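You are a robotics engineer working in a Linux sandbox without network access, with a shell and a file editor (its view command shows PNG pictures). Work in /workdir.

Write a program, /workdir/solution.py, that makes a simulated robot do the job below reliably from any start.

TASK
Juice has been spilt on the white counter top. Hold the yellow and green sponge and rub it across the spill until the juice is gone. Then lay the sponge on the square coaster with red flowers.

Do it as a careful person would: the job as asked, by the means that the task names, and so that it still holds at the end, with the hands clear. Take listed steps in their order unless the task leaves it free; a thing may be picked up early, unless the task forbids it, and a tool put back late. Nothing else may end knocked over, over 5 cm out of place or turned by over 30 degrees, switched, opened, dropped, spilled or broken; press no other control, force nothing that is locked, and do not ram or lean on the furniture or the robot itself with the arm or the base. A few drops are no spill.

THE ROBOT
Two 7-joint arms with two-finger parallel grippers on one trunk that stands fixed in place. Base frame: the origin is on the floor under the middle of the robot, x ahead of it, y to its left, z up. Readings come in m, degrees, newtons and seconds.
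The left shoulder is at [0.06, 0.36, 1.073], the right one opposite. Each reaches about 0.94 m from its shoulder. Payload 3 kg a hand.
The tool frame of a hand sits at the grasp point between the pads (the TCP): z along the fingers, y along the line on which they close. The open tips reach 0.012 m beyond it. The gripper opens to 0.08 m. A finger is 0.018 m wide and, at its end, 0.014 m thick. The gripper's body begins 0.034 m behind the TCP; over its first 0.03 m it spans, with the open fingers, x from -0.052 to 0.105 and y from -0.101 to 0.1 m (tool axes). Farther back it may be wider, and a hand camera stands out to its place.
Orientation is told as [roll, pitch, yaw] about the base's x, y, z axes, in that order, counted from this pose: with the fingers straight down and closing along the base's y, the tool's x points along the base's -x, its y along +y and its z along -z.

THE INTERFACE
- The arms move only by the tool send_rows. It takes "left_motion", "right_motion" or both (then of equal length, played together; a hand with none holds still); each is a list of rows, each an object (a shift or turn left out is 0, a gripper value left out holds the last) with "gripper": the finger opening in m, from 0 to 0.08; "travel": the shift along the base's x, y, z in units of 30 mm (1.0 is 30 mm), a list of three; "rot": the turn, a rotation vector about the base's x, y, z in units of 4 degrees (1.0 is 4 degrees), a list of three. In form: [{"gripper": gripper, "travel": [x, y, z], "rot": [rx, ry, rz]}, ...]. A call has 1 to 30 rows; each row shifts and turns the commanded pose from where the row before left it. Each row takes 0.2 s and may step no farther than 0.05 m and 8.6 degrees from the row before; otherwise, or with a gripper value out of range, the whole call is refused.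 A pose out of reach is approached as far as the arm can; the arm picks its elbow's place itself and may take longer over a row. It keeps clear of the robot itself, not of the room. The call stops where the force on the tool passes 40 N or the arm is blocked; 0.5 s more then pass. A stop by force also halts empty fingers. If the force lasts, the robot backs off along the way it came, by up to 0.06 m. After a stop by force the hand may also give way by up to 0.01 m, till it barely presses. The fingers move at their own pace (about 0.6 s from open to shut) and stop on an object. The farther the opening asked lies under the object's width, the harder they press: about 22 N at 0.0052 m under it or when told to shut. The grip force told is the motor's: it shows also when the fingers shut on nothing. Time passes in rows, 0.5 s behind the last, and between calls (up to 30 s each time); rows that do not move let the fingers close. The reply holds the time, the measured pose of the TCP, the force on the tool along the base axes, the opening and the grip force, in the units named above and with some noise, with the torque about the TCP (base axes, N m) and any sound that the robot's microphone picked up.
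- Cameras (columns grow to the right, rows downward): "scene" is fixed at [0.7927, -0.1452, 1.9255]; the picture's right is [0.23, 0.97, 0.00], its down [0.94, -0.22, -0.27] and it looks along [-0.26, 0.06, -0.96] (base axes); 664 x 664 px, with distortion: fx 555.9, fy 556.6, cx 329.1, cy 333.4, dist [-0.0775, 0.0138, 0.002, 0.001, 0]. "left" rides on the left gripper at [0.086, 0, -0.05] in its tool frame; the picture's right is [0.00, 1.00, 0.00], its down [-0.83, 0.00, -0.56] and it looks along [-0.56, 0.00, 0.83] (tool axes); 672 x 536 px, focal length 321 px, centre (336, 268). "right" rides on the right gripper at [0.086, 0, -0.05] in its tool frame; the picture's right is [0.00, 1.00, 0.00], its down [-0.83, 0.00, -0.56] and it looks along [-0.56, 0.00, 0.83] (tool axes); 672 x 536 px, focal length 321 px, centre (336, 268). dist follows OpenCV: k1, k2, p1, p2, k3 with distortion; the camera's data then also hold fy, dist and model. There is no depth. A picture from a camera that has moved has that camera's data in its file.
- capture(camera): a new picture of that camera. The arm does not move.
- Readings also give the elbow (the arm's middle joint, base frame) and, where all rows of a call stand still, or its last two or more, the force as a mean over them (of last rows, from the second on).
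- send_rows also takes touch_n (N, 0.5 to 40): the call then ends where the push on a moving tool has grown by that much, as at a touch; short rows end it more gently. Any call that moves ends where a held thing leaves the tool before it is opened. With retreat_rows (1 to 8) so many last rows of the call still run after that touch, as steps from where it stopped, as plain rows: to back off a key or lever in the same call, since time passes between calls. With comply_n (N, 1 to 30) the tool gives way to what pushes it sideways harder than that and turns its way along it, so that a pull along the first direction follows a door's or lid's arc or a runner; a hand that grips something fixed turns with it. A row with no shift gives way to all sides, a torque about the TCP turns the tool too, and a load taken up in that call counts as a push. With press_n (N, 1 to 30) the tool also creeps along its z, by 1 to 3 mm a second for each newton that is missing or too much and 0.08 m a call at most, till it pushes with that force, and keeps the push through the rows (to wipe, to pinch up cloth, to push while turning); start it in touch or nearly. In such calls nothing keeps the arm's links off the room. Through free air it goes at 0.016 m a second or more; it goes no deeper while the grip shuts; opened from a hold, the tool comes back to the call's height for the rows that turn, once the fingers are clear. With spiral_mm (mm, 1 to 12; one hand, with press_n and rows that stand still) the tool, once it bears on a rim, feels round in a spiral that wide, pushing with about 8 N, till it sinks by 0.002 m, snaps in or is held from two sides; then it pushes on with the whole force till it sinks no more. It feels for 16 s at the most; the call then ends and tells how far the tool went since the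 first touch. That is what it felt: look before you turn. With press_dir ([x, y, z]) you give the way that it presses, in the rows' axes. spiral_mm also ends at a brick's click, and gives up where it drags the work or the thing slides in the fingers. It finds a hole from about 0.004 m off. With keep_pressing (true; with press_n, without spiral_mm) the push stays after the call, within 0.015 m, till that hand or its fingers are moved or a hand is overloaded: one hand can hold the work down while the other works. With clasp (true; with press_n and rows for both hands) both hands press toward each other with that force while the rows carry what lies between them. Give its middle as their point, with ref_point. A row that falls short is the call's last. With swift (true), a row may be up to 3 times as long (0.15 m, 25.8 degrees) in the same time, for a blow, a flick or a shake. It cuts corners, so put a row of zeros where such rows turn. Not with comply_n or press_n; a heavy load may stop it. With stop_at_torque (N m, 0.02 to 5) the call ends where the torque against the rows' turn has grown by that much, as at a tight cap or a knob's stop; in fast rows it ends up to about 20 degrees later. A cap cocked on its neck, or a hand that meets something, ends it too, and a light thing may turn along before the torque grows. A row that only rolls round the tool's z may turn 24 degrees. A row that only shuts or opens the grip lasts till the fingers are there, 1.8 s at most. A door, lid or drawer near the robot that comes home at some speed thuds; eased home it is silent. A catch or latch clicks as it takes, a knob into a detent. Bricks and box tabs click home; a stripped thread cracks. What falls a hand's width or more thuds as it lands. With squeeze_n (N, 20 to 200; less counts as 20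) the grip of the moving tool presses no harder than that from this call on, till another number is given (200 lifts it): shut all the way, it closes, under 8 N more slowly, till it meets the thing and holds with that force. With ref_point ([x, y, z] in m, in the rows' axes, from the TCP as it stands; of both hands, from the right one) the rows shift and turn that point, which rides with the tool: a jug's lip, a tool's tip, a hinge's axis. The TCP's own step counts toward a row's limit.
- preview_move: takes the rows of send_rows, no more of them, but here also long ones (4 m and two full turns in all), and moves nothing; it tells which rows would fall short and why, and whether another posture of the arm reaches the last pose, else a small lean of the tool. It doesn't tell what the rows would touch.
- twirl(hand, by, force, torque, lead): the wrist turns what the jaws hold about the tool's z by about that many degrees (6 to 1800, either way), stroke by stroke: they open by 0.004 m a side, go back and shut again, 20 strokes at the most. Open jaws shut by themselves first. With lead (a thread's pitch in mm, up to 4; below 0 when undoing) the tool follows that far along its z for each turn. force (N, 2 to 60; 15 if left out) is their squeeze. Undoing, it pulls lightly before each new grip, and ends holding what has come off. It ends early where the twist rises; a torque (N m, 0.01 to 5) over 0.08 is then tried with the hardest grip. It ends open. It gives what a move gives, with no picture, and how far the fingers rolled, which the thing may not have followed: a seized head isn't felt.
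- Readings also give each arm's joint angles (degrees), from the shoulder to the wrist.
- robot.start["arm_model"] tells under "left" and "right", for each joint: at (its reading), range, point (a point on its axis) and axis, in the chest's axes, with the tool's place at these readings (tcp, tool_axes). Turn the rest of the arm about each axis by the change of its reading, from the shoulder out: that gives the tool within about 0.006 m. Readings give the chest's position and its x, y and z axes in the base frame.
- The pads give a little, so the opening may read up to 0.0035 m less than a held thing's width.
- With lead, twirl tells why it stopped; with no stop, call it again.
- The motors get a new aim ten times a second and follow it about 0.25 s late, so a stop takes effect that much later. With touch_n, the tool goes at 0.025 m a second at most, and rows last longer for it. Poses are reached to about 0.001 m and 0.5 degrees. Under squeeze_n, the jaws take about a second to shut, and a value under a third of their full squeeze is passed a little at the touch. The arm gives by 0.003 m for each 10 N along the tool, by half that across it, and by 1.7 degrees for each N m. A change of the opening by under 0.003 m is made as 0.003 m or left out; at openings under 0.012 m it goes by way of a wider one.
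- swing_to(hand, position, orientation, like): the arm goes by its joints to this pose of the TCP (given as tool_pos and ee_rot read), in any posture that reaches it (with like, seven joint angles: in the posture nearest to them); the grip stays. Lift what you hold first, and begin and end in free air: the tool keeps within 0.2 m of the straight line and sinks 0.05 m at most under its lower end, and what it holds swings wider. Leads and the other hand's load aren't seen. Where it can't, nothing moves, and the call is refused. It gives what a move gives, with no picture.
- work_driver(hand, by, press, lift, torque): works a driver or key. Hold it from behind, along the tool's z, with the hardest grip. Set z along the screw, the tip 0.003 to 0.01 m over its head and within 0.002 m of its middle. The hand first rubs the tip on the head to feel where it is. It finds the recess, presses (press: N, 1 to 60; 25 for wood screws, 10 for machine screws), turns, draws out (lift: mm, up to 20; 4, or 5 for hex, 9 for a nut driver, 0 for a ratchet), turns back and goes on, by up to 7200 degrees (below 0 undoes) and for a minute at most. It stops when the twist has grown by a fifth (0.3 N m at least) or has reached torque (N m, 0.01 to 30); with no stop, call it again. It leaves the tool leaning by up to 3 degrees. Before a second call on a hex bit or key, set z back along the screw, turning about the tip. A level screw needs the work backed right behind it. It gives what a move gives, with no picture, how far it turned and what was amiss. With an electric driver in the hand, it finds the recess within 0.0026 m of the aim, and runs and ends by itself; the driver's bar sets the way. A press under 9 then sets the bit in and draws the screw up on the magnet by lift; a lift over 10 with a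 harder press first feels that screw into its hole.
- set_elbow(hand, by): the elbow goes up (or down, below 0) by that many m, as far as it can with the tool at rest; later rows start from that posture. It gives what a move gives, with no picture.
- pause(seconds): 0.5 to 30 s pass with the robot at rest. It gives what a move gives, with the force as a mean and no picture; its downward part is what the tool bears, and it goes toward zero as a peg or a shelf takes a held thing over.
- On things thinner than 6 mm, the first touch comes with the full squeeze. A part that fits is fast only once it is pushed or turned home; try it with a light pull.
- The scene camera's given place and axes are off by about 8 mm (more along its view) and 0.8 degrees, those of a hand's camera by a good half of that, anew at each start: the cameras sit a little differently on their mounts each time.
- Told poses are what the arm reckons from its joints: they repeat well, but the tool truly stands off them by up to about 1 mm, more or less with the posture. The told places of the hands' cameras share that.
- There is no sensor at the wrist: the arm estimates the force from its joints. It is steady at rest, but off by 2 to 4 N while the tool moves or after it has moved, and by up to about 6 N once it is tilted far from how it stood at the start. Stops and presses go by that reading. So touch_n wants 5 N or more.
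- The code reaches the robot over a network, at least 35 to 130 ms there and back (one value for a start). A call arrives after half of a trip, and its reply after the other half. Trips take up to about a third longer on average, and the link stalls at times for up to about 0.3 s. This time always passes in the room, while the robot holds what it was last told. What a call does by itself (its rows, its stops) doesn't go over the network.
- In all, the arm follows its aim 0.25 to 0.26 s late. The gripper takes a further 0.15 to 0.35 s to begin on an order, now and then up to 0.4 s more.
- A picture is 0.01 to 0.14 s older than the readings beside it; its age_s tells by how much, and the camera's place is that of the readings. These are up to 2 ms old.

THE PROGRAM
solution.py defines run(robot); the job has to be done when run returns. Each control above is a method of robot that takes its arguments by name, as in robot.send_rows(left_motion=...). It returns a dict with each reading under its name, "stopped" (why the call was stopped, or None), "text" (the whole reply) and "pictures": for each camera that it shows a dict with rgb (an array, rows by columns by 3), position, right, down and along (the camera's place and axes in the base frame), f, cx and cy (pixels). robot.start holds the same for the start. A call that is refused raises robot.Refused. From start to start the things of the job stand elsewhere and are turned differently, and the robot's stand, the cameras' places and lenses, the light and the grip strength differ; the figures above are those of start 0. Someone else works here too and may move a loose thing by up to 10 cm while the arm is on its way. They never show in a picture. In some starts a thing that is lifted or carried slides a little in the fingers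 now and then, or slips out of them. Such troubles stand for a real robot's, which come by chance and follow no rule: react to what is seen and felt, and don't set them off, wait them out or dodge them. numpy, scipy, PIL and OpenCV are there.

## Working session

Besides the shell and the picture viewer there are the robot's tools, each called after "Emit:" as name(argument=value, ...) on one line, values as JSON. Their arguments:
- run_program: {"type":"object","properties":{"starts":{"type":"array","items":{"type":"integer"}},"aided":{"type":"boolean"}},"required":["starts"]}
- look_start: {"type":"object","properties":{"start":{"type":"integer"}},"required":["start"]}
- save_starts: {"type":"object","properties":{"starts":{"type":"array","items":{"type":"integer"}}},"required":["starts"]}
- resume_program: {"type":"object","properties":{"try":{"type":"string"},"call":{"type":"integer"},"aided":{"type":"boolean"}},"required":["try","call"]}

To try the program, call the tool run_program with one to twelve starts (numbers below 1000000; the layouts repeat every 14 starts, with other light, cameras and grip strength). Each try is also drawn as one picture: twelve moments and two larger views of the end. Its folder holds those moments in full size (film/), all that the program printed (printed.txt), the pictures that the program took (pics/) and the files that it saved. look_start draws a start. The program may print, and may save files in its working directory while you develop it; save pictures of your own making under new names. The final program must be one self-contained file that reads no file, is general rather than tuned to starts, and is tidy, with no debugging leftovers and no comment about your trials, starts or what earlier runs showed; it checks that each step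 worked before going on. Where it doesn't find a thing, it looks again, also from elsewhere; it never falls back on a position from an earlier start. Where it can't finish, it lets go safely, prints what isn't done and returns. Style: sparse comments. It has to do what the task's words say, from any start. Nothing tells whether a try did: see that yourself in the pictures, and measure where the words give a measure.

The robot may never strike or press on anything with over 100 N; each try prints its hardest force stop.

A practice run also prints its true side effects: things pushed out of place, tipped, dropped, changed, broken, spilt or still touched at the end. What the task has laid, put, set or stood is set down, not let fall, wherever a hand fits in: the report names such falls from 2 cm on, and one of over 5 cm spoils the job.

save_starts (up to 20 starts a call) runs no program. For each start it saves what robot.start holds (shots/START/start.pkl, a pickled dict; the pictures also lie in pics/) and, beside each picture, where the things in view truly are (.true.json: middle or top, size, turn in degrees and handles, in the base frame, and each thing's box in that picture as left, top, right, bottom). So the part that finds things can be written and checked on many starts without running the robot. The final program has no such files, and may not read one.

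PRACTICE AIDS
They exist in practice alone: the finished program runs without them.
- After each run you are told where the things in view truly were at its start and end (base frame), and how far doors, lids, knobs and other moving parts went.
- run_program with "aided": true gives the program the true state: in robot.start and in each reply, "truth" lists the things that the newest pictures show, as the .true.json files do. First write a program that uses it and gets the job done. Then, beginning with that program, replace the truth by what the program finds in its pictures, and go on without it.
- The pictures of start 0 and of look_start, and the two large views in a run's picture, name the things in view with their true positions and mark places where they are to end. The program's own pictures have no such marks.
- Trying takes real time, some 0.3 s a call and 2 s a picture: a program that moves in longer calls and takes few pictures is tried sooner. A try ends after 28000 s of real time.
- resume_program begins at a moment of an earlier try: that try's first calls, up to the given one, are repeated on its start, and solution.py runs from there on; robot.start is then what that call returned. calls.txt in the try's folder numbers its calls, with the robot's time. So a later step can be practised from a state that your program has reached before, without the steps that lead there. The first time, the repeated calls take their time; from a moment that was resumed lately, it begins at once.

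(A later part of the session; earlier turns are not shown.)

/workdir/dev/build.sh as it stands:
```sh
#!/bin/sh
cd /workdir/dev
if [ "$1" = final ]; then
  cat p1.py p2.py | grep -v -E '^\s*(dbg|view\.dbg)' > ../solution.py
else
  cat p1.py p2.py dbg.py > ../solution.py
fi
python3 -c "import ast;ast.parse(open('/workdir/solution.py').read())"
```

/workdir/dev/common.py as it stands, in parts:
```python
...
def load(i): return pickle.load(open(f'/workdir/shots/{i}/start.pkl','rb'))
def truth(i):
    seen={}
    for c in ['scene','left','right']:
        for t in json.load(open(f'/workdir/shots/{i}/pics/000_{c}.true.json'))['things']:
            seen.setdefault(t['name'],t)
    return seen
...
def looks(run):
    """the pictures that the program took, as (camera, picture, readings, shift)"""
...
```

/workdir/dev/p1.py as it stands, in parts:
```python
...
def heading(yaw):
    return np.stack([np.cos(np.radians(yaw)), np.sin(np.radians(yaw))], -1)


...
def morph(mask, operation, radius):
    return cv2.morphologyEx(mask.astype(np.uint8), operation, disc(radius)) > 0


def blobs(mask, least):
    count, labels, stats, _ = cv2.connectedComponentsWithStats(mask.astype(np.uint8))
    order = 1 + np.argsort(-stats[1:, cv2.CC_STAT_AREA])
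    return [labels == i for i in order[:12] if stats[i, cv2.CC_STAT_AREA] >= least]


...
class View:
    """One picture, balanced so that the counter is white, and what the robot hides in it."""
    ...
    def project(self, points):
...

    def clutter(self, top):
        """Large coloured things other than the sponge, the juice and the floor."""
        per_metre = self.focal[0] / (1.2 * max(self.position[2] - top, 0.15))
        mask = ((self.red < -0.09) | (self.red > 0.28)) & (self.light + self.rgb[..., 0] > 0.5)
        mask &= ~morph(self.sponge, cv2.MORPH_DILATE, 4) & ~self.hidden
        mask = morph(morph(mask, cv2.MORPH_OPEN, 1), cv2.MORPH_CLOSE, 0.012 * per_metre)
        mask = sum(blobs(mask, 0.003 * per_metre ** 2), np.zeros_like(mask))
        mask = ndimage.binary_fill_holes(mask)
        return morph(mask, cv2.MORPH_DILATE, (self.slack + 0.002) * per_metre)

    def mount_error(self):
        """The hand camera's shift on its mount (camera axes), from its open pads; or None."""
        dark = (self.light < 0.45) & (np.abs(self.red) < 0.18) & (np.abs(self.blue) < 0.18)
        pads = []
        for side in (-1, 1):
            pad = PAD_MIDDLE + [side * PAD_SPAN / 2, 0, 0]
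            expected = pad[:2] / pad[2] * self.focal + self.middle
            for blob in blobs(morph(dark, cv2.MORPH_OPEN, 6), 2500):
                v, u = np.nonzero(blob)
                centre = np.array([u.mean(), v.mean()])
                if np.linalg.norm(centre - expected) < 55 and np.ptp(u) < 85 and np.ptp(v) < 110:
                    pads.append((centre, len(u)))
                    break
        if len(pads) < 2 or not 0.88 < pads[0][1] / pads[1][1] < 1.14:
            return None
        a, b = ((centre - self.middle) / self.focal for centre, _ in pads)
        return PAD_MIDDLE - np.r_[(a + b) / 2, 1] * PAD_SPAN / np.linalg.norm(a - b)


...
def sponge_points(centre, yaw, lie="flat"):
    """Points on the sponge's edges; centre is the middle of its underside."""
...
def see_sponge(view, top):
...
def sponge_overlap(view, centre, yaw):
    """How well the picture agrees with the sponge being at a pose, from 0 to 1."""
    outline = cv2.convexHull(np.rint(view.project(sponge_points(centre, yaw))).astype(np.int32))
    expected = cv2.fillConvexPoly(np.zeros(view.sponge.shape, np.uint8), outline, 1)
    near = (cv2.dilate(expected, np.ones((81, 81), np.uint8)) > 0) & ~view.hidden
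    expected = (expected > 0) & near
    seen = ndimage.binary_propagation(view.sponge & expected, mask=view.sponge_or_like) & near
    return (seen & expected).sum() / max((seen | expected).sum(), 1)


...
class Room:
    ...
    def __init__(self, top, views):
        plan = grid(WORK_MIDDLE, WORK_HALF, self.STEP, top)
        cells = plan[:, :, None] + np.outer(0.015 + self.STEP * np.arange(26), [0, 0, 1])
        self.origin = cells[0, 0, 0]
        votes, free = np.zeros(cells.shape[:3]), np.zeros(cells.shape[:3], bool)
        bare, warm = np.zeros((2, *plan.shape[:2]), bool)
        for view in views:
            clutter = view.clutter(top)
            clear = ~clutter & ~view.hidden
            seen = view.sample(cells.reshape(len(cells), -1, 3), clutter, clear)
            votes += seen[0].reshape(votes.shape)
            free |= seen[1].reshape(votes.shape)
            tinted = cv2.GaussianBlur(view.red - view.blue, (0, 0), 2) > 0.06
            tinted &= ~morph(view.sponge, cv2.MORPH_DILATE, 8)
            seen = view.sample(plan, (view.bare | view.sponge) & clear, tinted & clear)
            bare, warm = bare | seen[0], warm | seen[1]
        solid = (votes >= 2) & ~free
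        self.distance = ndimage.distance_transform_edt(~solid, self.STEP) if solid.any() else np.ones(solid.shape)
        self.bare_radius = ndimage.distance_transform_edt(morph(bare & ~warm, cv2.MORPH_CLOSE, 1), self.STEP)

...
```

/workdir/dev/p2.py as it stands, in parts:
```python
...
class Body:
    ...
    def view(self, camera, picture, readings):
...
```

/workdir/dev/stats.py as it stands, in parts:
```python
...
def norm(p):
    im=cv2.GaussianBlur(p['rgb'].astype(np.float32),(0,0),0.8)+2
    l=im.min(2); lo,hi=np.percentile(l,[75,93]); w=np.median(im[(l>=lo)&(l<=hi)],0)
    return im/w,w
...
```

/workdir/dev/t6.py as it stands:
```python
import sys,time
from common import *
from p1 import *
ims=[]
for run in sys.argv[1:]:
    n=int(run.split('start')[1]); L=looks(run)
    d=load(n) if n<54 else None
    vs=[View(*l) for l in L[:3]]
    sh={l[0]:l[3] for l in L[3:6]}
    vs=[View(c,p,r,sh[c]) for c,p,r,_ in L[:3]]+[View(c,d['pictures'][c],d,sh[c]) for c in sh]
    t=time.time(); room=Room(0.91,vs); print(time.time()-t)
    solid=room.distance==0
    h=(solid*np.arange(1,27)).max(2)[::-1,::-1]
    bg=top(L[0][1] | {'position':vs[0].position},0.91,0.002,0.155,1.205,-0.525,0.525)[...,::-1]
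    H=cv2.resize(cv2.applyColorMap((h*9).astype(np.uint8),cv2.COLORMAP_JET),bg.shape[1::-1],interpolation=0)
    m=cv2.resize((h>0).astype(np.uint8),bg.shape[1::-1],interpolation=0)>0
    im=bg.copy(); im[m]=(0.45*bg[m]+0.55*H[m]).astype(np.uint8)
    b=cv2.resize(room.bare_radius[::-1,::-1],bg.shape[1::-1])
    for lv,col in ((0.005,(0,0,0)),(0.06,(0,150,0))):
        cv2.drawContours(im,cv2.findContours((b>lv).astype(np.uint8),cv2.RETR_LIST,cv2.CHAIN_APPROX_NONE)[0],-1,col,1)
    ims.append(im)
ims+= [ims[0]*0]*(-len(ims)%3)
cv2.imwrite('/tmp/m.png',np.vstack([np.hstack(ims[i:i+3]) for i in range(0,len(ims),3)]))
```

View /tmp/m.png

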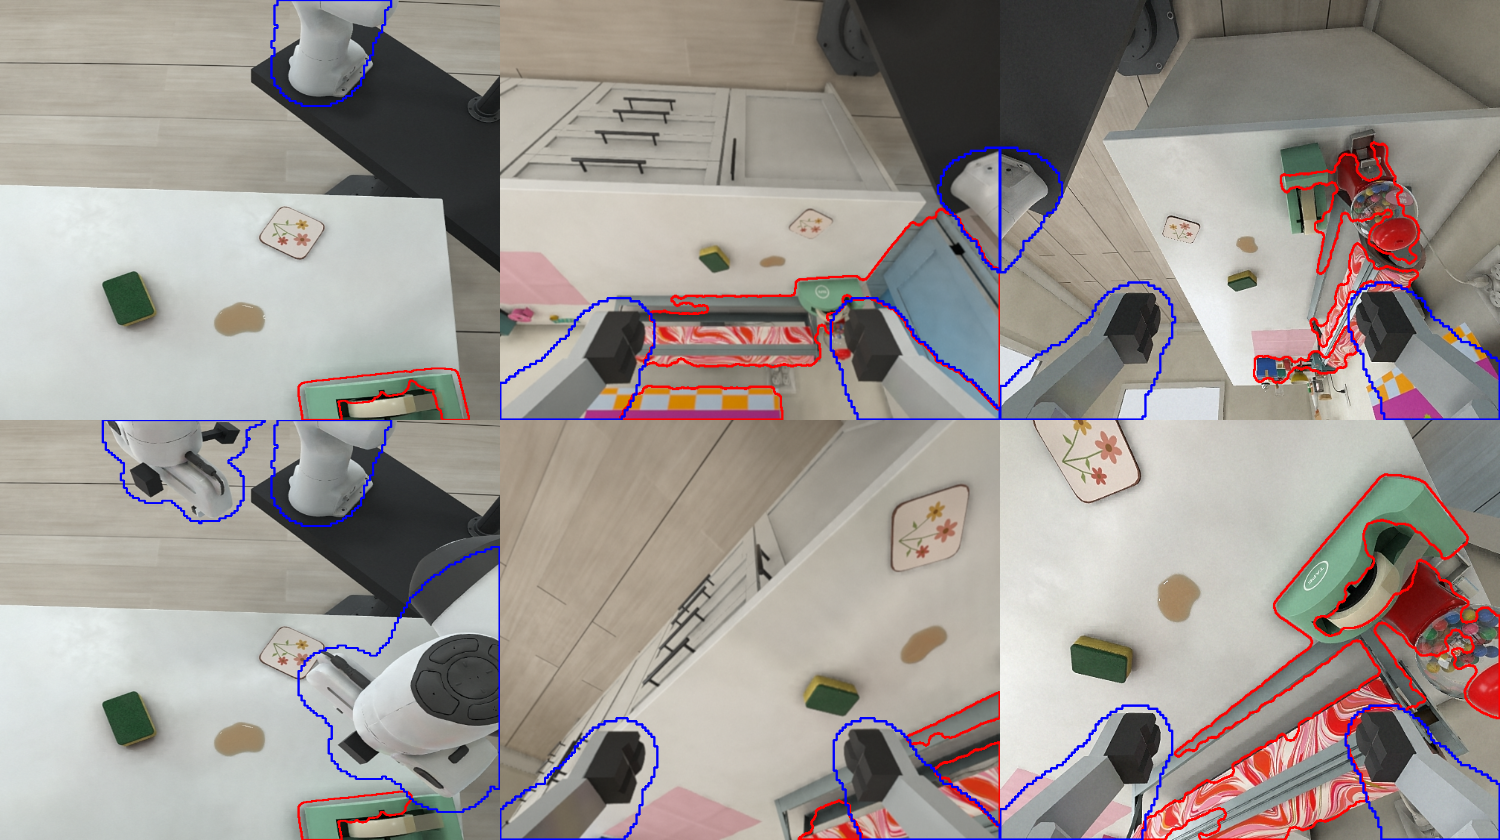

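```bash
cd /workdir/dev; python3 -c "
import json;t=json.load(open('/workdir/shots/5/pics/000_left.true.json'))
for x in t['things']:
    if x['name'] in('tape dispenser','sponge','gumball machine'): print(x)
print(set(x['name'] for x in t['things']))"; cat > t8.py <<'EOF'
import glob
from common import *
from p1 import *
S=[];D=[]
def add(v,n):
    t=truth(n%14)
    off=np.array(t['gumball machine lid']['centre'])[:2]-[0.688,0.439]
    disp=v.project(np.r_[np.array([0.633,0.315])+off,0.95])
    s=see_sponge(v,0.91)
    green=(v.red < -0.2) & (v.blue < -0.14) & (v.light < 0.52)
    for b in blobs(v.sponge,100):
        vv,uu=np.nonzero(b); c=np.array([uu.mean(),vv.mean()]); m=b&green
        if m.sum()<50: continue
        rec=(np.median(v.red[m]),np.median(v.blue[m]),np.median(v.light[m]),np.median(v.blue[m]/v.red[m]),m.sum(),n)
        if s and np.linalg.norm(v.project(s.centre+[0,0,0.02])-c)<0.4*np.sqrt(b.sum()): S.append(rec)
        elif np.linalg.norm(disp-c)<v.focal[0]*0.13/np.linalg.norm(v.position-[0.65,0.3,0.95]): D.append(rec)
for n in range(54):
    d=load(n)
    for c,p in d['pictures'].items(): add(View(c,p,d),n)
for run in glob.glob('/workdir/runs/008_*'):
    for l in looks(run.split('/')[-1])[:8]: add(View(*l),int(run.split('start')[1]))
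np.set_printoptions(precision=2,suppress=True)
for A in (S,D): print(len(A)); print(np.percentile(np.array(A)[:,:5],[0,2,10,50,90,98,100],axis=0))
EOF
python3 t8.py
```

```text
{'name': 'sponge', 'centre': [0.8, -0.106, 0.926], 'corners': [[0.843, -0.074, 0.939], [0.787, -0.054, 0.913], [0.757, -0.139, 0.913], [0.814, -0.158, 0.927]], 'top_z': 0.942, 'box': [94, 275, 178, 336]}
{'name': 'tape dispenser', 'centre': [0.633, 0.315, 0.961], 'size': [0.218, 0.08, 0.102], 'yaw': -36.0, 'tilt': 0, 'foot_top_z': [0.91, 1.012], 'box': [372, 73, 625, 285]}
{'tape end', 'floral coaster', 'sponge', 'gumball machine lid', 'tape hub', 'tape roll', 'first stirring spring', 'gumball', 'tape dispenser'}
156
[[   -0.58    -0.43     0.28     0.67   180.  ]
 [   -0.56    -0.42     0.3      0.7    364.2 ]
 [   -0.55    -0.41     0.33     0.72   934.  ]
 [   -0.46    -0.35     0.37     0.77  2155.  ]
 [   -0.3     -0.23     0.44     0.81  6950.  ]
 [   -0.26    -0.2      0.46     0.84 23378.5 ]
 [   -0.23    -0.17     0.5      0.96 36966.  ]]
330
[[  -0.51   -0.36    0.05    0.37   71.  ]
 [  -0.47   -0.32    0.07    0.41   97.  ]
 [  -0.43   -0.28    0.12    0.53  113.9 ]
 [  -0.38   -0.23    0.24    0.61  307.  ]
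 [  -0.31   -0.19    0.47    0.72 1586.  ]
 [  -0.28   -0.15    0.5     0.85 2912.48]
 [  -0.25   -0.14    0.51    0.99 6349.  ]]
```

```bash
cd /workdir/dev; python3 - <<'EOF'
s=open('p1.py').read()
old=s[s.index('    def clutter(self, top):'):s.index('    def mount_error')]
new='''    def silhouette(self, points):
        outline = cv2.convexHull(np.rint(self.project(points)).astype(np.int32))
        return cv2.fillConvexPoly(np.zeros(self.light.shape, np.uint8), outline, 1) > 0

    def clutter(self, top, sponge=None):
        """Large coloured things, with their dark parts, other than the juice, the floor and a sponge."""
        per_metre = self.focal[0] / (1.2 * max(self.position[2] - top, 0.15))
        counts = ~self.hidden
        if sponge:
            counts &= ~morph(self.silhouette(sponge_points(*sponge[:3])), cv2.MORPH_DILATE, 6)
        mask = ((self.red < -0.09) | (self.red > 0.28)) & (self.light + self.rgb[..., 0] > 0.35)
        mask = morph(morph(mask & counts, cv2.MORPH_OPEN, 1), cv2.MORPH_CLOSE, 0.012 * per_metre)
        mask = sum(blobs(mask, 0.003 * per_metre ** 2), np.zeros_like(mask))
        mask |= morph(mask, cv2.MORPH_DILATE, 0.025 * per_metre) & (self.light < 0.4) & counts
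        mask = ndimage.binary_fill_holes(morph(mask, cv2.MORPH_CLOSE, 0.025 * per_metre))
        return morph(mask, cv2.MORPH_DILATE, (self.slack + 0.002) * per_metre)

'''
s=s.replace(old,new)
old=s[s.index('    outline = cv2.convexHull(np.rint(view.project(sponge_points(centre, yaw)))'):s.index('    seen = ndimage.binary_propagation(view.sponge & expected')]
new='''    expected = view.silhouette(sponge_points(centre, yaw))
    near = ndimage.maximum_filter(expected, 81) & ~view.hidden
    expected &= near
'''
s=s.replace(old,new)
s=s.replace('''        votes, free = np.zeros(cells.shape[:3]), np.zeros(cells.shape[:3], bool)
''','''        free = np.zeros(cells.shape[:3], bool)
        taken = {view.camera: free.copy() for view in views}
''')
s=s.replace('''            clutter = view.clutter(top)
            clear =''','''            clutter = view.clutter(top, see_sponge(view, top))
            clear =''')
s=s.replace('''            votes += seen[0].reshape(votes.shape)
            free |= seen[1].reshape(votes.shape)
''','''            taken[view.camera] |= seen[0].reshape(free.shape)
            free |= seen[1].reshape(free.shape)
''')
s=s.replace("solid = (votes >= 2) & ~free","solid = (np.sum(list(taken.values()), 0) >= 2) & ~free")
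open('p1.py','w').write(s)
s=open('t6.py').read()
s=s.replace("    ims.append(im)","""    t=truth(n%14); c=np.array(t['gumball machine lid']['centre'])[:2]-[0.688,0.439]+[0.633,0.315]
    box=np.array([c+a*0.109*heading(-36)+b*0.04*heading(54) for a,b in ((1,1),(1,-1),(-1,-1),(-1,1))])
    cv2.polylines(im,[np.rint(np.c_[(0.525-box[:,1])/0.002,(1.205-box[:,0])/0.002]).astype(np.int32)],True,(255,0,255),1)
    ims.append(im)""")
open('t6.py','w').write(s)
EOF
python3 t6.py 008_start0 008_start1 008_start2 008_start5 008_start7 008_start13
```

```text
3.1480259895324707
3.5443568229675293
2.2192203998565674
2.13895583152771
3.1664297580718994
3.1136386394500732
```

View /tmp/m.png

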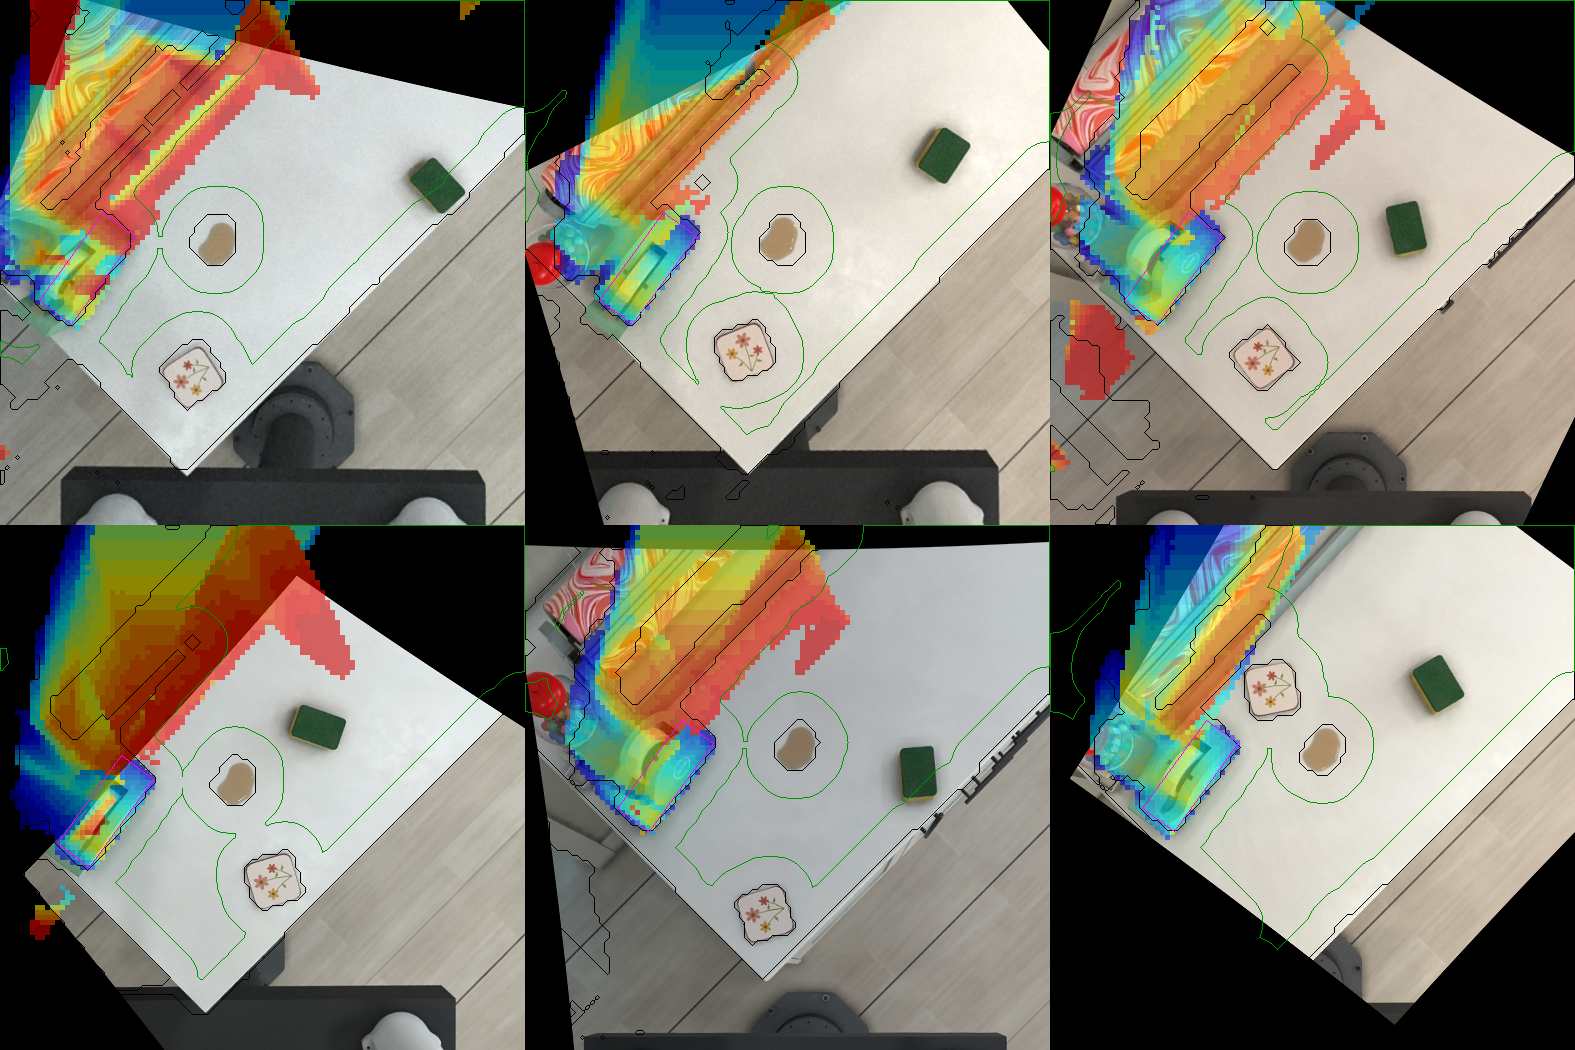

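```bash
cd /workdir/dev; python3 - <<'EOF'
s=open('p1.py').read()
s=s.replace('''        solid = (np.sum(list(taken.values()), 0) >= 2) & ~free
''','''        solid = (np.sum(list(taken.values()), 0) >= 2) & ~free
        # Nothing hangs in the air far from its foot.
        solid &= morph(solid[..., :8].any(-1), cv2.MORPH_DILATE, 0.03 / self.STEP)[..., None]
''')
open('p1.py','w').write(s)
EOF
sh build.sh; python3 t6.py 008_start0 008_start1 008_start2 008_start5 008_start7 008_start13
```

```text
3.5575203895568848
3.1113409996032715
2.2437121868133545
2.019007444381714
3.6393206119537354
3.737114667892456
```

View /tmp/m.png

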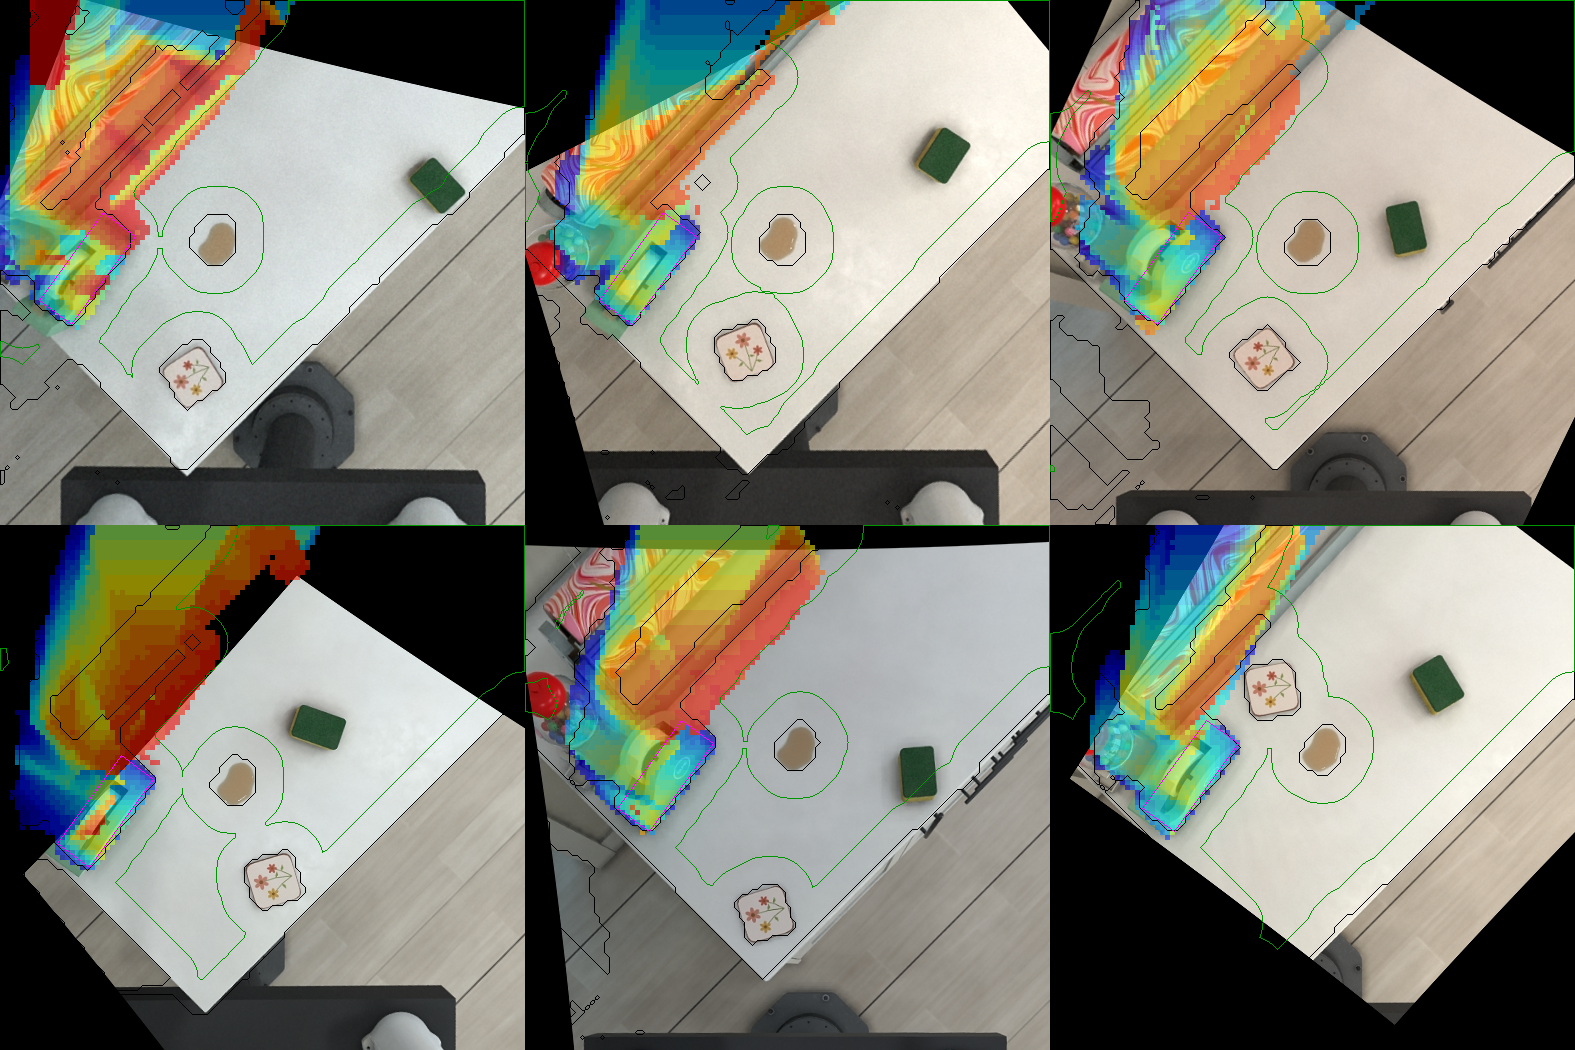

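Emit:
run_program(starts=[106,107,111,112,115,118,123,124])

```text
start 106: the program ran to its end; ended at 82 s after 63 calls; force stops 0; side effects: none; picture: runs/009_start106/film.png
truly, at the start (base frame, m): sponge middle [0.767, -0.085, 0.926]; floral coaster middle [0.326, 0.094, 0.912], turned 168.0 degrees; tape end middle [0.589, 0.348, 1.016], its own corners [[0.626, 0.336, 1.032], [0.565, 0.381, 1.003], [0.551, 0.361, 1.003], [0.612, 0.316, 1.032]], 100% lying open; tape hub middle [0.638, 0.311, 0.989], turned 54.0 degrees; tape roll middle [0.638, 0.311, 0.988], turned 54.0 degrees; tape dispenser middle [0.633, 0.315, 0.961], turned -36.0 degrees; gumball machine lid middle [0.688, 0.44, 1.107], turned -123.0 degrees; gumball middle [0.697, 0.399, 1.028], turned -45.0 degrees; gumball middle [0.667, 0.411, 1.022], turned -45.0 degrees; gumball middle [0.681, 0.404, 1.021], turned -45.0 degrees; gumball middle [0.657, 0.422, 1.021], turned -45.0 degrees; gumball middle [0.695, 0.415, 1.031], turned -45.0 degrees; gumball middle [0.71, 0.407, 1.027], turned -45.0 degrees; gumball middle [0.699, 0.409, 1.017], turned -45.0 degrees; gumball middle [0.672, 0.42, 1.011], turned -45.0 degrees; gumball middle [0.686, 0.414, 1.011], turned -45.0 degrees
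truly, at the end (base frame, m): sponge middle [0.327, 0.095, 0.931]; floral coaster middle [0.326, 0.094, 0.912], turned 168.0 degrees; gumball machine lid middle [0.688, 0.44, 1.107], turned -123.0 degrees; tape end middle [0.589, 0.348, 1.016], its own corners [[0.626, 0.336, 1.032], [0.565, 0.381, 1.003], [0.551, 0.361, 1.003], [0.612, 0.316, 1.032]], 100% lying open; gumball middle [0.652, 0.455, 1.026], turned -45.0 degrees; gumball middle [0.66, 0.467, 1.025], turned -45.0 degrees; gumball middle [0.656, 0.442, 1.02], turned -45.0 degrees; gumball middle [0.657, 0.422, 1.021], turned -45.0 degrees; gumball middle [0.671, 0.463, 1.035], turned -45.0 degrees; gumball middle [0.667, 0.443, 1.029], turned -45.0 degrees; gumball middle [0.674, 0.478, 1.03], turned -45.0 degrees
truly, parts that move: tear bar turns from 0 (shut) to 35 (open) degrees: -0.4 at the start, -0.4 to -0.4 on the way, -0.4 at the end; top left unit drawer slides from 0 (shut) to 475 (open) mm: 0 at the start, 0 to 0 on the way, 0 at the end
Done.

start 107: the program ran to its end; ended at 87 s after 63 calls; force stops 0; side effects: none; picture: runs/009_start107/film.png
truly, at the start (base frame, m): sponge middle [0.589, 0.022, 0.926]; floral coaster middle [0.452, 0.241, 0.912], turned 34.0 degrees; tape end middle [0.624, 0.383, 1.016], its own corners [[0.662, 0.371, 1.032], [0.601, 0.416, 1.003], [0.586, 0.396, 1.003], [0.647, 0.351, 1.032]], 100% lying open; gumball machine lid middle [0.724, 0.475, 1.107], turned -123.0 degrees; tape hub middle [0.674, 0.347, 0.989], turned 54.0 degrees; tape roll middle [0.674, 0.347, 0.988], turned 54.0 degrees; gumball middle [0.693, 0.457, 1.021], turned -45.0 degrees; gumball middle [0.702, 0.446, 1.022], turned -45.0 degrees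; gumball middle [0.687, 0.49, 1.026], turned -45.0 degrees; gumball middle [0.691, 0.478, 1.02], turned -45.0 degrees; gumball middle [0.703, 0.479, 1.029], turned -45.0 degrees; gumball middle [0.716, 0.44, 1.021], turned -45.0 degrees; gumball middle [0.698, 0.467, 1.011], turned -45.0 degrees; gumball middle [0.708, 0.456, 1.011], turned -45.0 degrees; gumball middle [0.696, 0.502, 1.025], turned -45.0 degrees; gumball middle [0.706, 0.498, 1.035], turned -45.0 degrees
truly, at the end (base frame, m): sponge middle [0.45, 0.241, 0.931]; floral coaster middle [0.452, 0.241, 0.912], turned 34.0 degrees; tape end middle [0.624, 0.383, 1.016], its own corners [[0.662, 0.371, 1.032], [0.601, 0.416, 1.003], [0.586, 0.396, 1.003], [0.647, 0.351, 1.032]], 100% lying open; gumball machine lid middle [0.724, 0.475, 1.107], turned -123.0 degrees
truly, parts that move: tear bar turns from 0 (shut) to 35 (open) degrees: -0.4 at the start, -0.4 to -0.4 on the way, -0.4 at the end; gumball machine crank turns from 0 (shut) to 360 (open) degrees: -0 at the start, -0 to -0 on the way, -0 at the end
Done.

start 111: the program ran to its end; ended at 119 s after 86 calls; force stops 0; side effects: none; picture: runs/009_start111/film.png
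truly, at the start (base frame, m): sponge middle [0.88, -0.242, 0.926]; floral coaster middle [0.879, 0.08, 0.912], turned 11.0 degrees; tape end middle [0.66, 0.277, 1.016], its own corners [[0.697, 0.265, 1.032], [0.636, 0.31, 1.003], [0.621, 0.29, 1.003], [0.683, 0.245, 1.032]], 100% lying open; gumball machine lid middle [0.759, 0.369, 1.107], turned -123.0 degrees; tape hub middle [0.709, 0.24, 0.989], turned 54.0 degrees; tape roll middle [0.709, 0.24, 0.988], turned 54.0 degrees; gumball middle [0.728, 0.351, 1.021], turned -45.0 degrees; gumball middle [0.738, 0.34, 1.022], turned -45.0 degrees; gumball middle [0.751, 0.333, 1.021], turned -45.0 degrees; gumball middle [0.727, 0.371, 1.02], turned -45.0 degrees; gumball middle [0.722, 0.384, 1.026], turned -45.0 degrees; gumball middle [0.738, 0.372, 1.029], turned -45.0 degrees; gumball middle [0.767, 0.328, 1.028], turned -45.0 degrees; gumball middle [0.734, 0.361, 1.011], turned -45.0 degrees; gumball middle [0.743, 0.349, 1.011], turned -45.0 degrees; gumball middle [0.766, 0.344, 1.031], turned -45.0 degrees
truly, at the end (base frame, m): sponge middle [0.876, 0.076, 0.931]; floral coaster middle [0.879, 0.08, 0.912], turned 11.0 degrees
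truly, parts that move: top left unit drawer slides from 0 (shut) to 475 (open) mm: 0 at the start, 0 to 0 on the way, 0 at the end; tear bar turns from 0 (shut) to 35 (open) degrees: -0.4 at the start, -0.4 to -0.4 on the way, -0.4 at the end
Done.

start 112: the program ran to its end; ended at 89 s after 63 calls; force stops 0; side effects: none; picture: runs/009_start112/film.png
truly, at the start (base frame, m): sponge middle [0.839, -0.343, 0.926]; floral coaster middle [0.46, 0.136, 0.912], turned 33.0 degrees; tape end middle [0.624, 0.383, 1.016], its own corners [[0.662, 0.371, 1.032], [0.601, 0.416, 1.003], [0.586, 0.396, 1.003], [0.647, 0.351, 1.032]], 100% lying open; tape hub middle [0.674, 0.347, 0.989], turned 54.0 degrees; tape roll middle [0.674, 0.347, 0.988], turned 54.0 degrees; tape dispenser middle [0.668, 0.351, 0.961], turned -36.0 degrees; gumball middle [0.702, 0.446, 1.022], turned -45.0 degrees; gumball middle [0.716, 0.44, 1.021], turned -45.0 degrees; gumball middle [0.693, 0.457, 1.021], turned -45.0 degrees; gumball middle [0.732, 0.435, 1.028], turned -45.0 degrees; gumball machine lid middle [0.724, 0.475, 1.107], turned -123.0 degrees; gumball middle [0.708, 0.456, 1.011], turned -45.0 degrees; gumball middle [0.73, 0.45, 1.031], turned -45.0 degrees; gumball middle [0.721, 0.45, 1.011], turned -45.0 degrees; gumball middle [0.698, 0.467, 1.011], turned -45.0 degrees; gumball middle [0.734, 0.445, 1.017], turned -45.0 degrees
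truly, at the end (base frame, m): sponge middle [0.459, 0.141, 0.931]; floral coaster middle [0.46, 0.136, 0.912], turned 33.0 degrees; tape end middle [0.624, 0.383, 1.016], its own corners [[0.662, 0.371, 1.032], [0.601, 0.416, 1.003], [0.586, 0.396, 1.003], [0.647, 0.351, 1.032]], 100% lying open; gumball machine lid middle [0.724, 0.475, 1.107], turned -123.0 degrees
truly, parts that move: top left unit drawer slides from 0 (shut) to 475 (open) mm: 0 at the start, 0 to 0 on the way, 0 at the end; second left unit drawer slides from 0 (shut) to 475 (open) mm: 0 at the start, 0 to 0 on the way, 0 at the end; tear bar turns from 0 (shut) to 35 (open) degrees: -0.4 at the start, -0.4 to -0.4 on the way, -0.4 at the end; first stirring spring turns from 0 (shut) to 100 (open) degrees: -0 at the start, -0 to -0 on the way, -0 at the end
Done.

start 115: the program ran to its end; ended at 84 s after 63 calls; force stops 0; side effects: none; picture: runs/009_start115/film.png
truly, at the start (base frame, m): sponge middle [0.592, -0.119, 0.926]; floral coaster middle [0.378, 0.1, 0.912], turned -40.0 degrees; tape end middle [0.589, 0.348, 1.016], its own corners [[0.626, 0.336, 1.032], [0.565, 0.381, 1.003], [0.551, 0.361, 1.003], [0.612, 0.316, 1.032]], 100% lying open; tape hub middle [0.638, 0.311, 0.989], turned 54.0 degrees; tape roll middle [0.638, 0.311, 0.988], turned 54.0 degrees; tape dispenser middle [0.633, 0.315, 0.961], turned -36.0 degrees; gumball machine lid middle [0.688, 0.44, 1.107], turned -123.0 degrees; gumball middle [0.667, 0.411, 1.022], turned -45.0 degrees; gumball middle [0.681, 0.404, 1.021], turned -45.0 degrees; gumball middle [0.657, 0.422, 1.021], turned -45.0 degrees; gumball middle [0.697, 0.399, 1.028], turned -45.0 degrees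; gumball middle [0.695, 0.415, 1.031], turned -45.0 degrees; gumball middle [0.672, 0.42, 1.011], turned -45.0 degrees; gumball middle [0.686, 0.414, 1.011], turned -45.0 degrees; gumball middle [0.699, 0.409, 1.017], turned -45.0 degrees; gumball middle [0.663, 0.432, 1.011], turned -45.0 degrees
truly, at the end (base frame, m): sponge middle [0.38, 0.097, 0.931]; floral coaster middle [0.378, 0.1, 0.912], turned -40.0 degrees; gumball machine lid middle [0.688, 0.44, 1.107], turned -123.0 degrees; tape end middle [0.589, 0.348, 1.016], its own corners [[0.626, 0.336, 1.032], [0.565, 0.381, 1.003], [0.551, 0.361, 1.003], [0.612, 0.316, 1.032]], 100% lying open; gumball middle [0.652, 0.455, 1.026], turned -45.0 degrees; gumball middle [0.66, 0.467, 1.025], turned -45.0 degrees; gumball middle [0.656, 0.442, 1.02], turned -45.0 degrees; gumball middle [0.657, 0.422, 1.021], turned -45.0 degrees; gumball middle [0.671, 0.463, 1.035], turned -45.0 degrees; gumball middle [0.667, 0.443, 1.029], turned -45.0 degrees; gumball middle [0.674, 0.478, 1.03], turned -45.0 degrees
truly, parts that move: left cupboard door turns from 0 (shut) to 108 (open) degrees: 0 at the start, 0 to 0 on the way, 0 at the end; tear bar turns from 0 (shut) to 35 (open) degrees: -0.4 at the start, -0.4 to -0.4 on the way, -0.4 at the end
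Done.

start 118: the program ran to its end; ended at 85 s after 63 calls; force stops 0; side effects: none; picture: runs/009_start118/film.png
truly, at the start (base frame, m): sponge middle [0.953, -0.255, 0.926]; floral coaster middle [0.533, 0.151, 0.912], turned -166.0 degrees; tape end middle [0.66, 0.348, 1.016], its own corners [[0.697, 0.335, 1.032], [0.636, 0.38, 1.003], [0.621, 0.36, 1.003], [0.683, 0.315, 1.032]], 100% lying open; tape hub middle [0.709, 0.311, 0.989], turned 54.0 degrees; tape roll middle [0.709, 0.311, 0.988], turned 54.0 degrees; tape dispenser middle [0.704, 0.315, 0.961], turned -36.0 degrees; gumball middle [0.738, 0.41, 1.022], turned -45.0 degrees; gumball middle [0.728, 0.422, 1.021], turned -45.0 degrees; gumball middle [0.751, 0.404, 1.021], turned -45.0 degrees; gumball middle [0.767, 0.399, 1.028], turned -45.0 degrees; gumball machine lid middle [0.759, 0.439, 1.107], turned -123.0 degrees; gumball middle [0.743, 0.42, 1.011], turned -45.0 degrees; gumball middle [0.734, 0.432, 1.011], turned -45.0 degrees; gumball middle [0.727, 0.442, 1.02], turned -45.0 degrees; gumball middle [0.766, 0.414, 1.031], turned -45.0 degrees; gumball middle [0.757, 0.414, 1.011], turned -45.0 degrees
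truly, at the end (base frame, m): sponge middle [0.533, 0.152, 0.931]; floral coaster middle [0.533, 0.151, 0.912], turned -166.0 degrees
truly, parts that move: top left unit drawer slides from 0 (shut) to 475 (open) mm: 0 at the start, 0 to 0 on the way, 0 at the end; tear bar turns from 0 (shut) to 35 (open) degrees: -0.4 at the start, -0.4 to -0.4 on the way, -0.4 at the end; second left unit drawer slides from 0 (shut) to 475 (open) mm: 0 at the start, 0 to 0 on the way, 0 at the end
Done.

start 123: the program ran to its end; ended at 348 s after 256 calls; force stops 10, the hardest at 42 N; side effects: gumball machine was pushed out of place; picture: runs/009_start123/film.png
truly, at the start (base frame, m): sponge middle [0.902, -0.303, 0.926]; floral coaster middle [0.503, 0.071, 0.912], turned -85.0 degrees; tape end middle [0.589, 0.277, 1.016], its own corners [[0.627, 0.265, 1.032], [0.566, 0.31, 1.003], [0.551, 0.29, 1.003], [0.612, 0.245, 1.032]], 100% lying open; tape hub middle [0.639, 0.24, 0.989], turned 54.0 degrees; tape roll middle [0.639, 0.24, 0.988], turned 54.0 degrees; gumball machine lid middle [0.688, 0.369, 1.107], turned -123.0 degrees; tape dispenser middle [0.633, 0.244, 0.961], turned -36.0 degrees; gumball middle [0.667, 0.34, 1.022], turned -45.0 degrees; gumball middle [0.697, 0.328, 1.028], turned -45.0 degrees; gumball middle [0.681, 0.333, 1.021], turned -45.0 degrees; gumball middle [0.657, 0.351, 1.021], turned -45.0 degrees; gumball middle [0.695, 0.344, 1.031], turned -45.0 degrees; gumball middle [0.71, 0.336, 1.027], turned -45.0 degrees; gumball middle [0.672, 0.349, 1.011], turned -45.0 degrees; gumball middle [0.699, 0.338, 1.017], turned -45.0 degrees; gumball middle [0.686, 0.343, 1.011], turned -45.0 degrees
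truly, at the end (base frame, m): sponge middle [0.902, -0.303, 0.926]; floral coaster middle [0.503, 0.071, 0.912], turned -85.0 degrees; tape end middle [0.589, 0.277, 1.016], its own corners [[0.627, 0.265, 1.032], [0.566, 0.31, 1.003], [0.551, 0.29, 1.003], [0.612, 0.245, 1.032]], 100% lying open
truly, parts that move: top left unit drawer slides from 0 (shut) to 475 (open) mm: 0 at the start, 0 to 0 on the way, 0 at the end; tear bar turns from 0 (shut) to 35 (open) degrees: -0.4 at the start, -0.7 to -0.4 on the way, -0.7 at the end; third stirring spring turns from 0 (shut) to 100 (open) degrees: -0 at the start, -0 to -0 on the way, -0 at the end; first stirring spring turns from 0 (shut) to 100 (open) degrees: -0 at the start, -0 to -0 on the way, -0 at the end
Setback: stopped in row 11 (left hand): the force on the tool passed its limit at 42 N (the readings are from after the stop); the commanded pose is now the measured one
Setback: stopped in row 11 (left hand): the force on the tool passed its limit at 40 N (the readings are from after the stop); the commanded pose is now the measured one
Setback: stopped in row 11 (left hand): the force on the tool passed its limit at 40 N (the readings are from after the stop); the commanded pose is now the measured one
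Setback: stopped in row 11 (left hand): the force on the tool passed its limit at 40 N (the readings are from after the stop); the commanded pose is now the measured one
Setback: stopped in row 11 (left hand): the force on the tool passed its limit at 40 N (the readings are from after the stop); the commanded pose is now the measured one
Setback: stopped in row 11 (left hand): the force on the tool passed its limit at 40 N (the readings are from after the stop); the commanded pose is now the measured one
Setback: stopped in row 11 (left hand): the force on the tool passed its limit at 40 N (the readings are from after the stop); the commanded pose is now the measured one
Setback: stopped in row 11 (left hand): the force on the tool passed its limit at 40 N (the readings are from after the stop); the commanded pose is now the measured one
Setback: stopped in row 11 (left hand): the force on the tool passed its limit at 40 N (the readings are from after the stop); the commanded pose is now the measured one
Setback: stopped in row 11 (left hand): the force on the tool passed its limit at 40 N (the readings are from after the stop); the commanded pose is now the measured one
Not done: the juice is not wiped away and the sponge is not on the coaster.

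start 124: the program ran to its end; ended at 85 s after 63 calls; force stops 0; side effects: none; picture: runs/009_start124/film.png
truly, at the start (base frame, m): sponge middle [0.926, -0.339, 0.926]; floral coaster middle [0.605, 0.145, 0.912], turned 22.0 degrees; tape end middle [0.66, 0.277, 1.016], its own corners [[0.697, 0.265, 1.032], [0.636, 0.31, 1.003], [0.621, 0.29, 1.003], [0.683, 0.245, 1.032]], 100% lying open; tape hub middle [0.709, 0.24, 0.989], turned 54.0 degrees; tape roll middle [0.709, 0.24, 0.988], turned 54.0 degrees; gumball machine lid middle [0.759, 0.369, 1.107], turned -123.0 degrees; tape dispenser middle [0.704, 0.244, 0.961], turned -36.0 degrees; gumball middle [0.738, 0.34, 1.022], turned -45.0 degrees; gumball middle [0.751, 0.333, 1.021], turned -45.0 degrees; gumball middle [0.767, 0.328, 1.028], turned -45.0 degrees; gumball middle [0.728, 0.351, 1.021], turned -45.0 degrees; gumball middle [0.766, 0.344, 1.031], turned -45.0 degrees; gumball middle [0.743, 0.349, 1.011], turned -45.0 degrees; gumball middle [0.781, 0.336, 1.027], turned -45.0 degrees; gumball middle [0.77, 0.338, 1.017], turned -45.0 degrees; gumball middle [0.757, 0.343, 1.011], turned -45.0 degrees
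truly, at the end (base frame, m): sponge middle [0.608, 0.143, 0.931]; floral coaster middle [0.605, 0.145, 0.912], turned 22.0 degrees
truly, parts that move: top left unit drawer slides from 0 (shut) to 475 (open) mm: 0 at the start, 0 to 0 on the way, 0 at the end; tear bar turns from 0 (shut) to 35 (open) degrees: -0.5 at the start, -0.5 to -0.5 on the way, -0.5 at the end; second left unit drawer slides from 0 (shut) to 475 (open) mm: 0 at the start, 0 to 0 on the way, 0 at the end; gumball machine crank turns from 0 (shut) to 360 (open) degrees: -0 at the start, -0 to -0 on the way, -0 at the end
Done.
```

```bash
cd /workdir; cat > dev/sum.sh <<'EOF'
#!/bin/sh
for d in /workdir/runs/$1_start*; do echo "== $(basename $d)"; grep -E "stopped|Setback|preview|nudges|Error" $d/debug.txt | sed 's/; the commanded.*//' | cut -c1-${2:-170}; echo "overlap $(grep overlap $d/debug.txt | awk '{printf "%s ", $2}') $(grep residue $d/debug.txt | tr -d " \n'" | sed 's/residue/ /g') $(grep ^laid $d/debug.txt | sed 's/.*score=//' | cut -c1-4,19-27)"; done
EOF
sh dev/sum.sh 009
```

```text
== 009_start106
overlap 0.91 0.83 0.82 0.82 0.83 0.81 0.82   [(scene,0,1.0),(right,0,0.0),(left,0,1.0)] [(right,0,1.0),(scene,0,0.07)] 0.30305275289
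== 009_start107
overlap 0.92 0.8 0.77 0.73 0.77 0.79 0.76   [(scene,0,1.0),(right,0,0.0),(left,0,1.0)] [(right,0,1.0),(scene,0,0.33)] 0.32675781234
== 009_start111
overlap 0.92 0.85 0.83 0.83 0.82 0.8 0.94 0.88 0.87 0.87   [(scene,0,1.0),(right,0,0.0),(left,0,1.0)] [(left,0,1.0),(scene,0,0.96)] 0.23498252694
== 009_start112
overlap 0.9 0.84 0.83 0.82 0.83 0.83 0.82   [(scene,0,1.0),(right,0,0.0),(left,0,1.0)] [(right,0,1.0),(scene,0,1.0)] 0.42559171260
== 009_start115
overlap 0.93 0.88 0.88 0.86 0.87 0.87 0.87   [(scene,0,0.24),(right,0,0.0),(left,0,1.0)] [(right,0,1.0),(scene,0,0.0)] 0.28615478081
== 009_start118
overlap 0.92 0.84 0.82 0.84 0.82 0.84 0.82   [(scene,0,1.0),(right,0,0.86),(left,0,1.0)] [(right,0,1.0),(scene,0,0.0)] 0.24137374000
== 009_start123
    45.8 left [0.6582, 0.3549, 1.1297] [1.6, -3.5, -45.2] F [-1.8, -2.7, 1.2] g 0.0798 0.1 q4 104.8 q7 -47.2 stopped in row 11 (left hand): the force on the tool passed i
Setback: stopped in row 11 (left hand): the force on the tool passed its limit at 42 N (the readings are from after the stop)
    78.2 left [0.6454, 0.3597, 1.1201] [-0.2, -2.7, -45.7] F [-4.3, 1.7, 1.6] g 0.0799 0.1 q4 106.9 q7 -48.4 stopped in row 11 (left hand): the force on the tool passed i
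Setback: stopped in row 11 (left hand): the force on the tool passed its limit at 40 N (the readings are from after the stop)
    111.2 left [0.6462, 0.3579, 1.1218] [0.3, -2.7, -45.2] F [-3.4, 0.7, 1.5] g 0.08 0.0 q4 107.0 q7 -47.5 stopped in row 11 (left hand): the force on the tool passed its
Setback: stopped in row 11 (left hand): the force on the tool passed its limit at 40 N (the readings are from after the stop)
    142.8 left [0.6459, 0.3582, 1.1212] [0.0, -2.8, -45.5] F [-3.0, -0.3, 2.3] g 0.0798 0.0 q4 106.9 q7 -48.0 stopped in row 11 (left hand): the force on the tool passed 
Setback: stopped in row 11 (left hand): the force on the tool passed its limit at 40 N (the readings are from after the stop)
    174.2 left [0.6461, 0.3588, 1.1206] [0.0, -2.9, -45.8] F [-2.8, 0.7, 3.7] g 0.0798 0.0 q4 106.9 q7 -48.3 stopped in row 11 (left hand): the force on the tool passed i
Setback: stopped in row 11 (left hand): the force on the tool passed its limit at 40 N (the readings are from after the stop)
    209.6 left [0.6475, 0.3568, 1.1206] [-0.6, -2.5, -45.3] F [-2.8, -0.4, 2.9] g 0.0798 0.0 q4 106.1 q7 -47.8 stopped in row 11 (left hand): the force on the tool passed
Setback: stopped in row 11 (left hand): the force on the tool passed its limit at 40 N (the readings are from after the stop)
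    243.4 left [0.6485, 0.3574, 1.12] [0.2, -2.4, -45.7] F [-4.5, 0.8, 4.4] g 0.0798 0.0 q4 106.4 q7 -47.9 stopped in row 11 (left hand): the force on the tool passed its
Setback: stopped in row 11 (left hand): the force on the tool passed its limit at 40 N (the readings are from after the stop)
    277.4 left [0.6487, 0.3567, 1.1185] [-0.4, -2.6, -45.7] F [-1.9, -0.1, 1.4] g 0.0798 0.0 q4 106.2 q7 -48.3 stopped in row 11 (left hand): the force on the tool passed
Setback: stopped in row 11 (left hand): the force on the tool passed its limit at 40 N (the readings are from after the stop)
    310.8 left [0.6509, 0.3559, 1.1183] [-0.1, -2.6, -45.8] F [-3.5, 0.7, 3.5] g 0.0798 0.2 q4 105.9 q7 -48.1 stopped in row 11 (left hand): the force on the tool passed 
Setback: stopped in row 11 (left hand): the force on the tool passed its limit at 40 N (the readings are from after the stop)
    342.6 left [0.6521, 0.356, 1.1166] [0.0, -2.5, -45.5] F [-2.9, 0.3, 1.7] g 0.0796 0.0 q4 105.9 q7 -47.8 stopped in row 11 (left hand): the force on the tool passed it
Setback: stopped in row 11 (left hand): the force on the tool passed its limit at 40 N (the readings are from after the stop)
overlap   
== 009_start124
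overlap 0.9 0.86 0.87 0.88 0.86 0.86 0.88   [(scene,0,1.0),(right,0,0.9),(left,0,1.0)] [(right,0,1.0),(scene,0,0.12)] 0.23127067806
```

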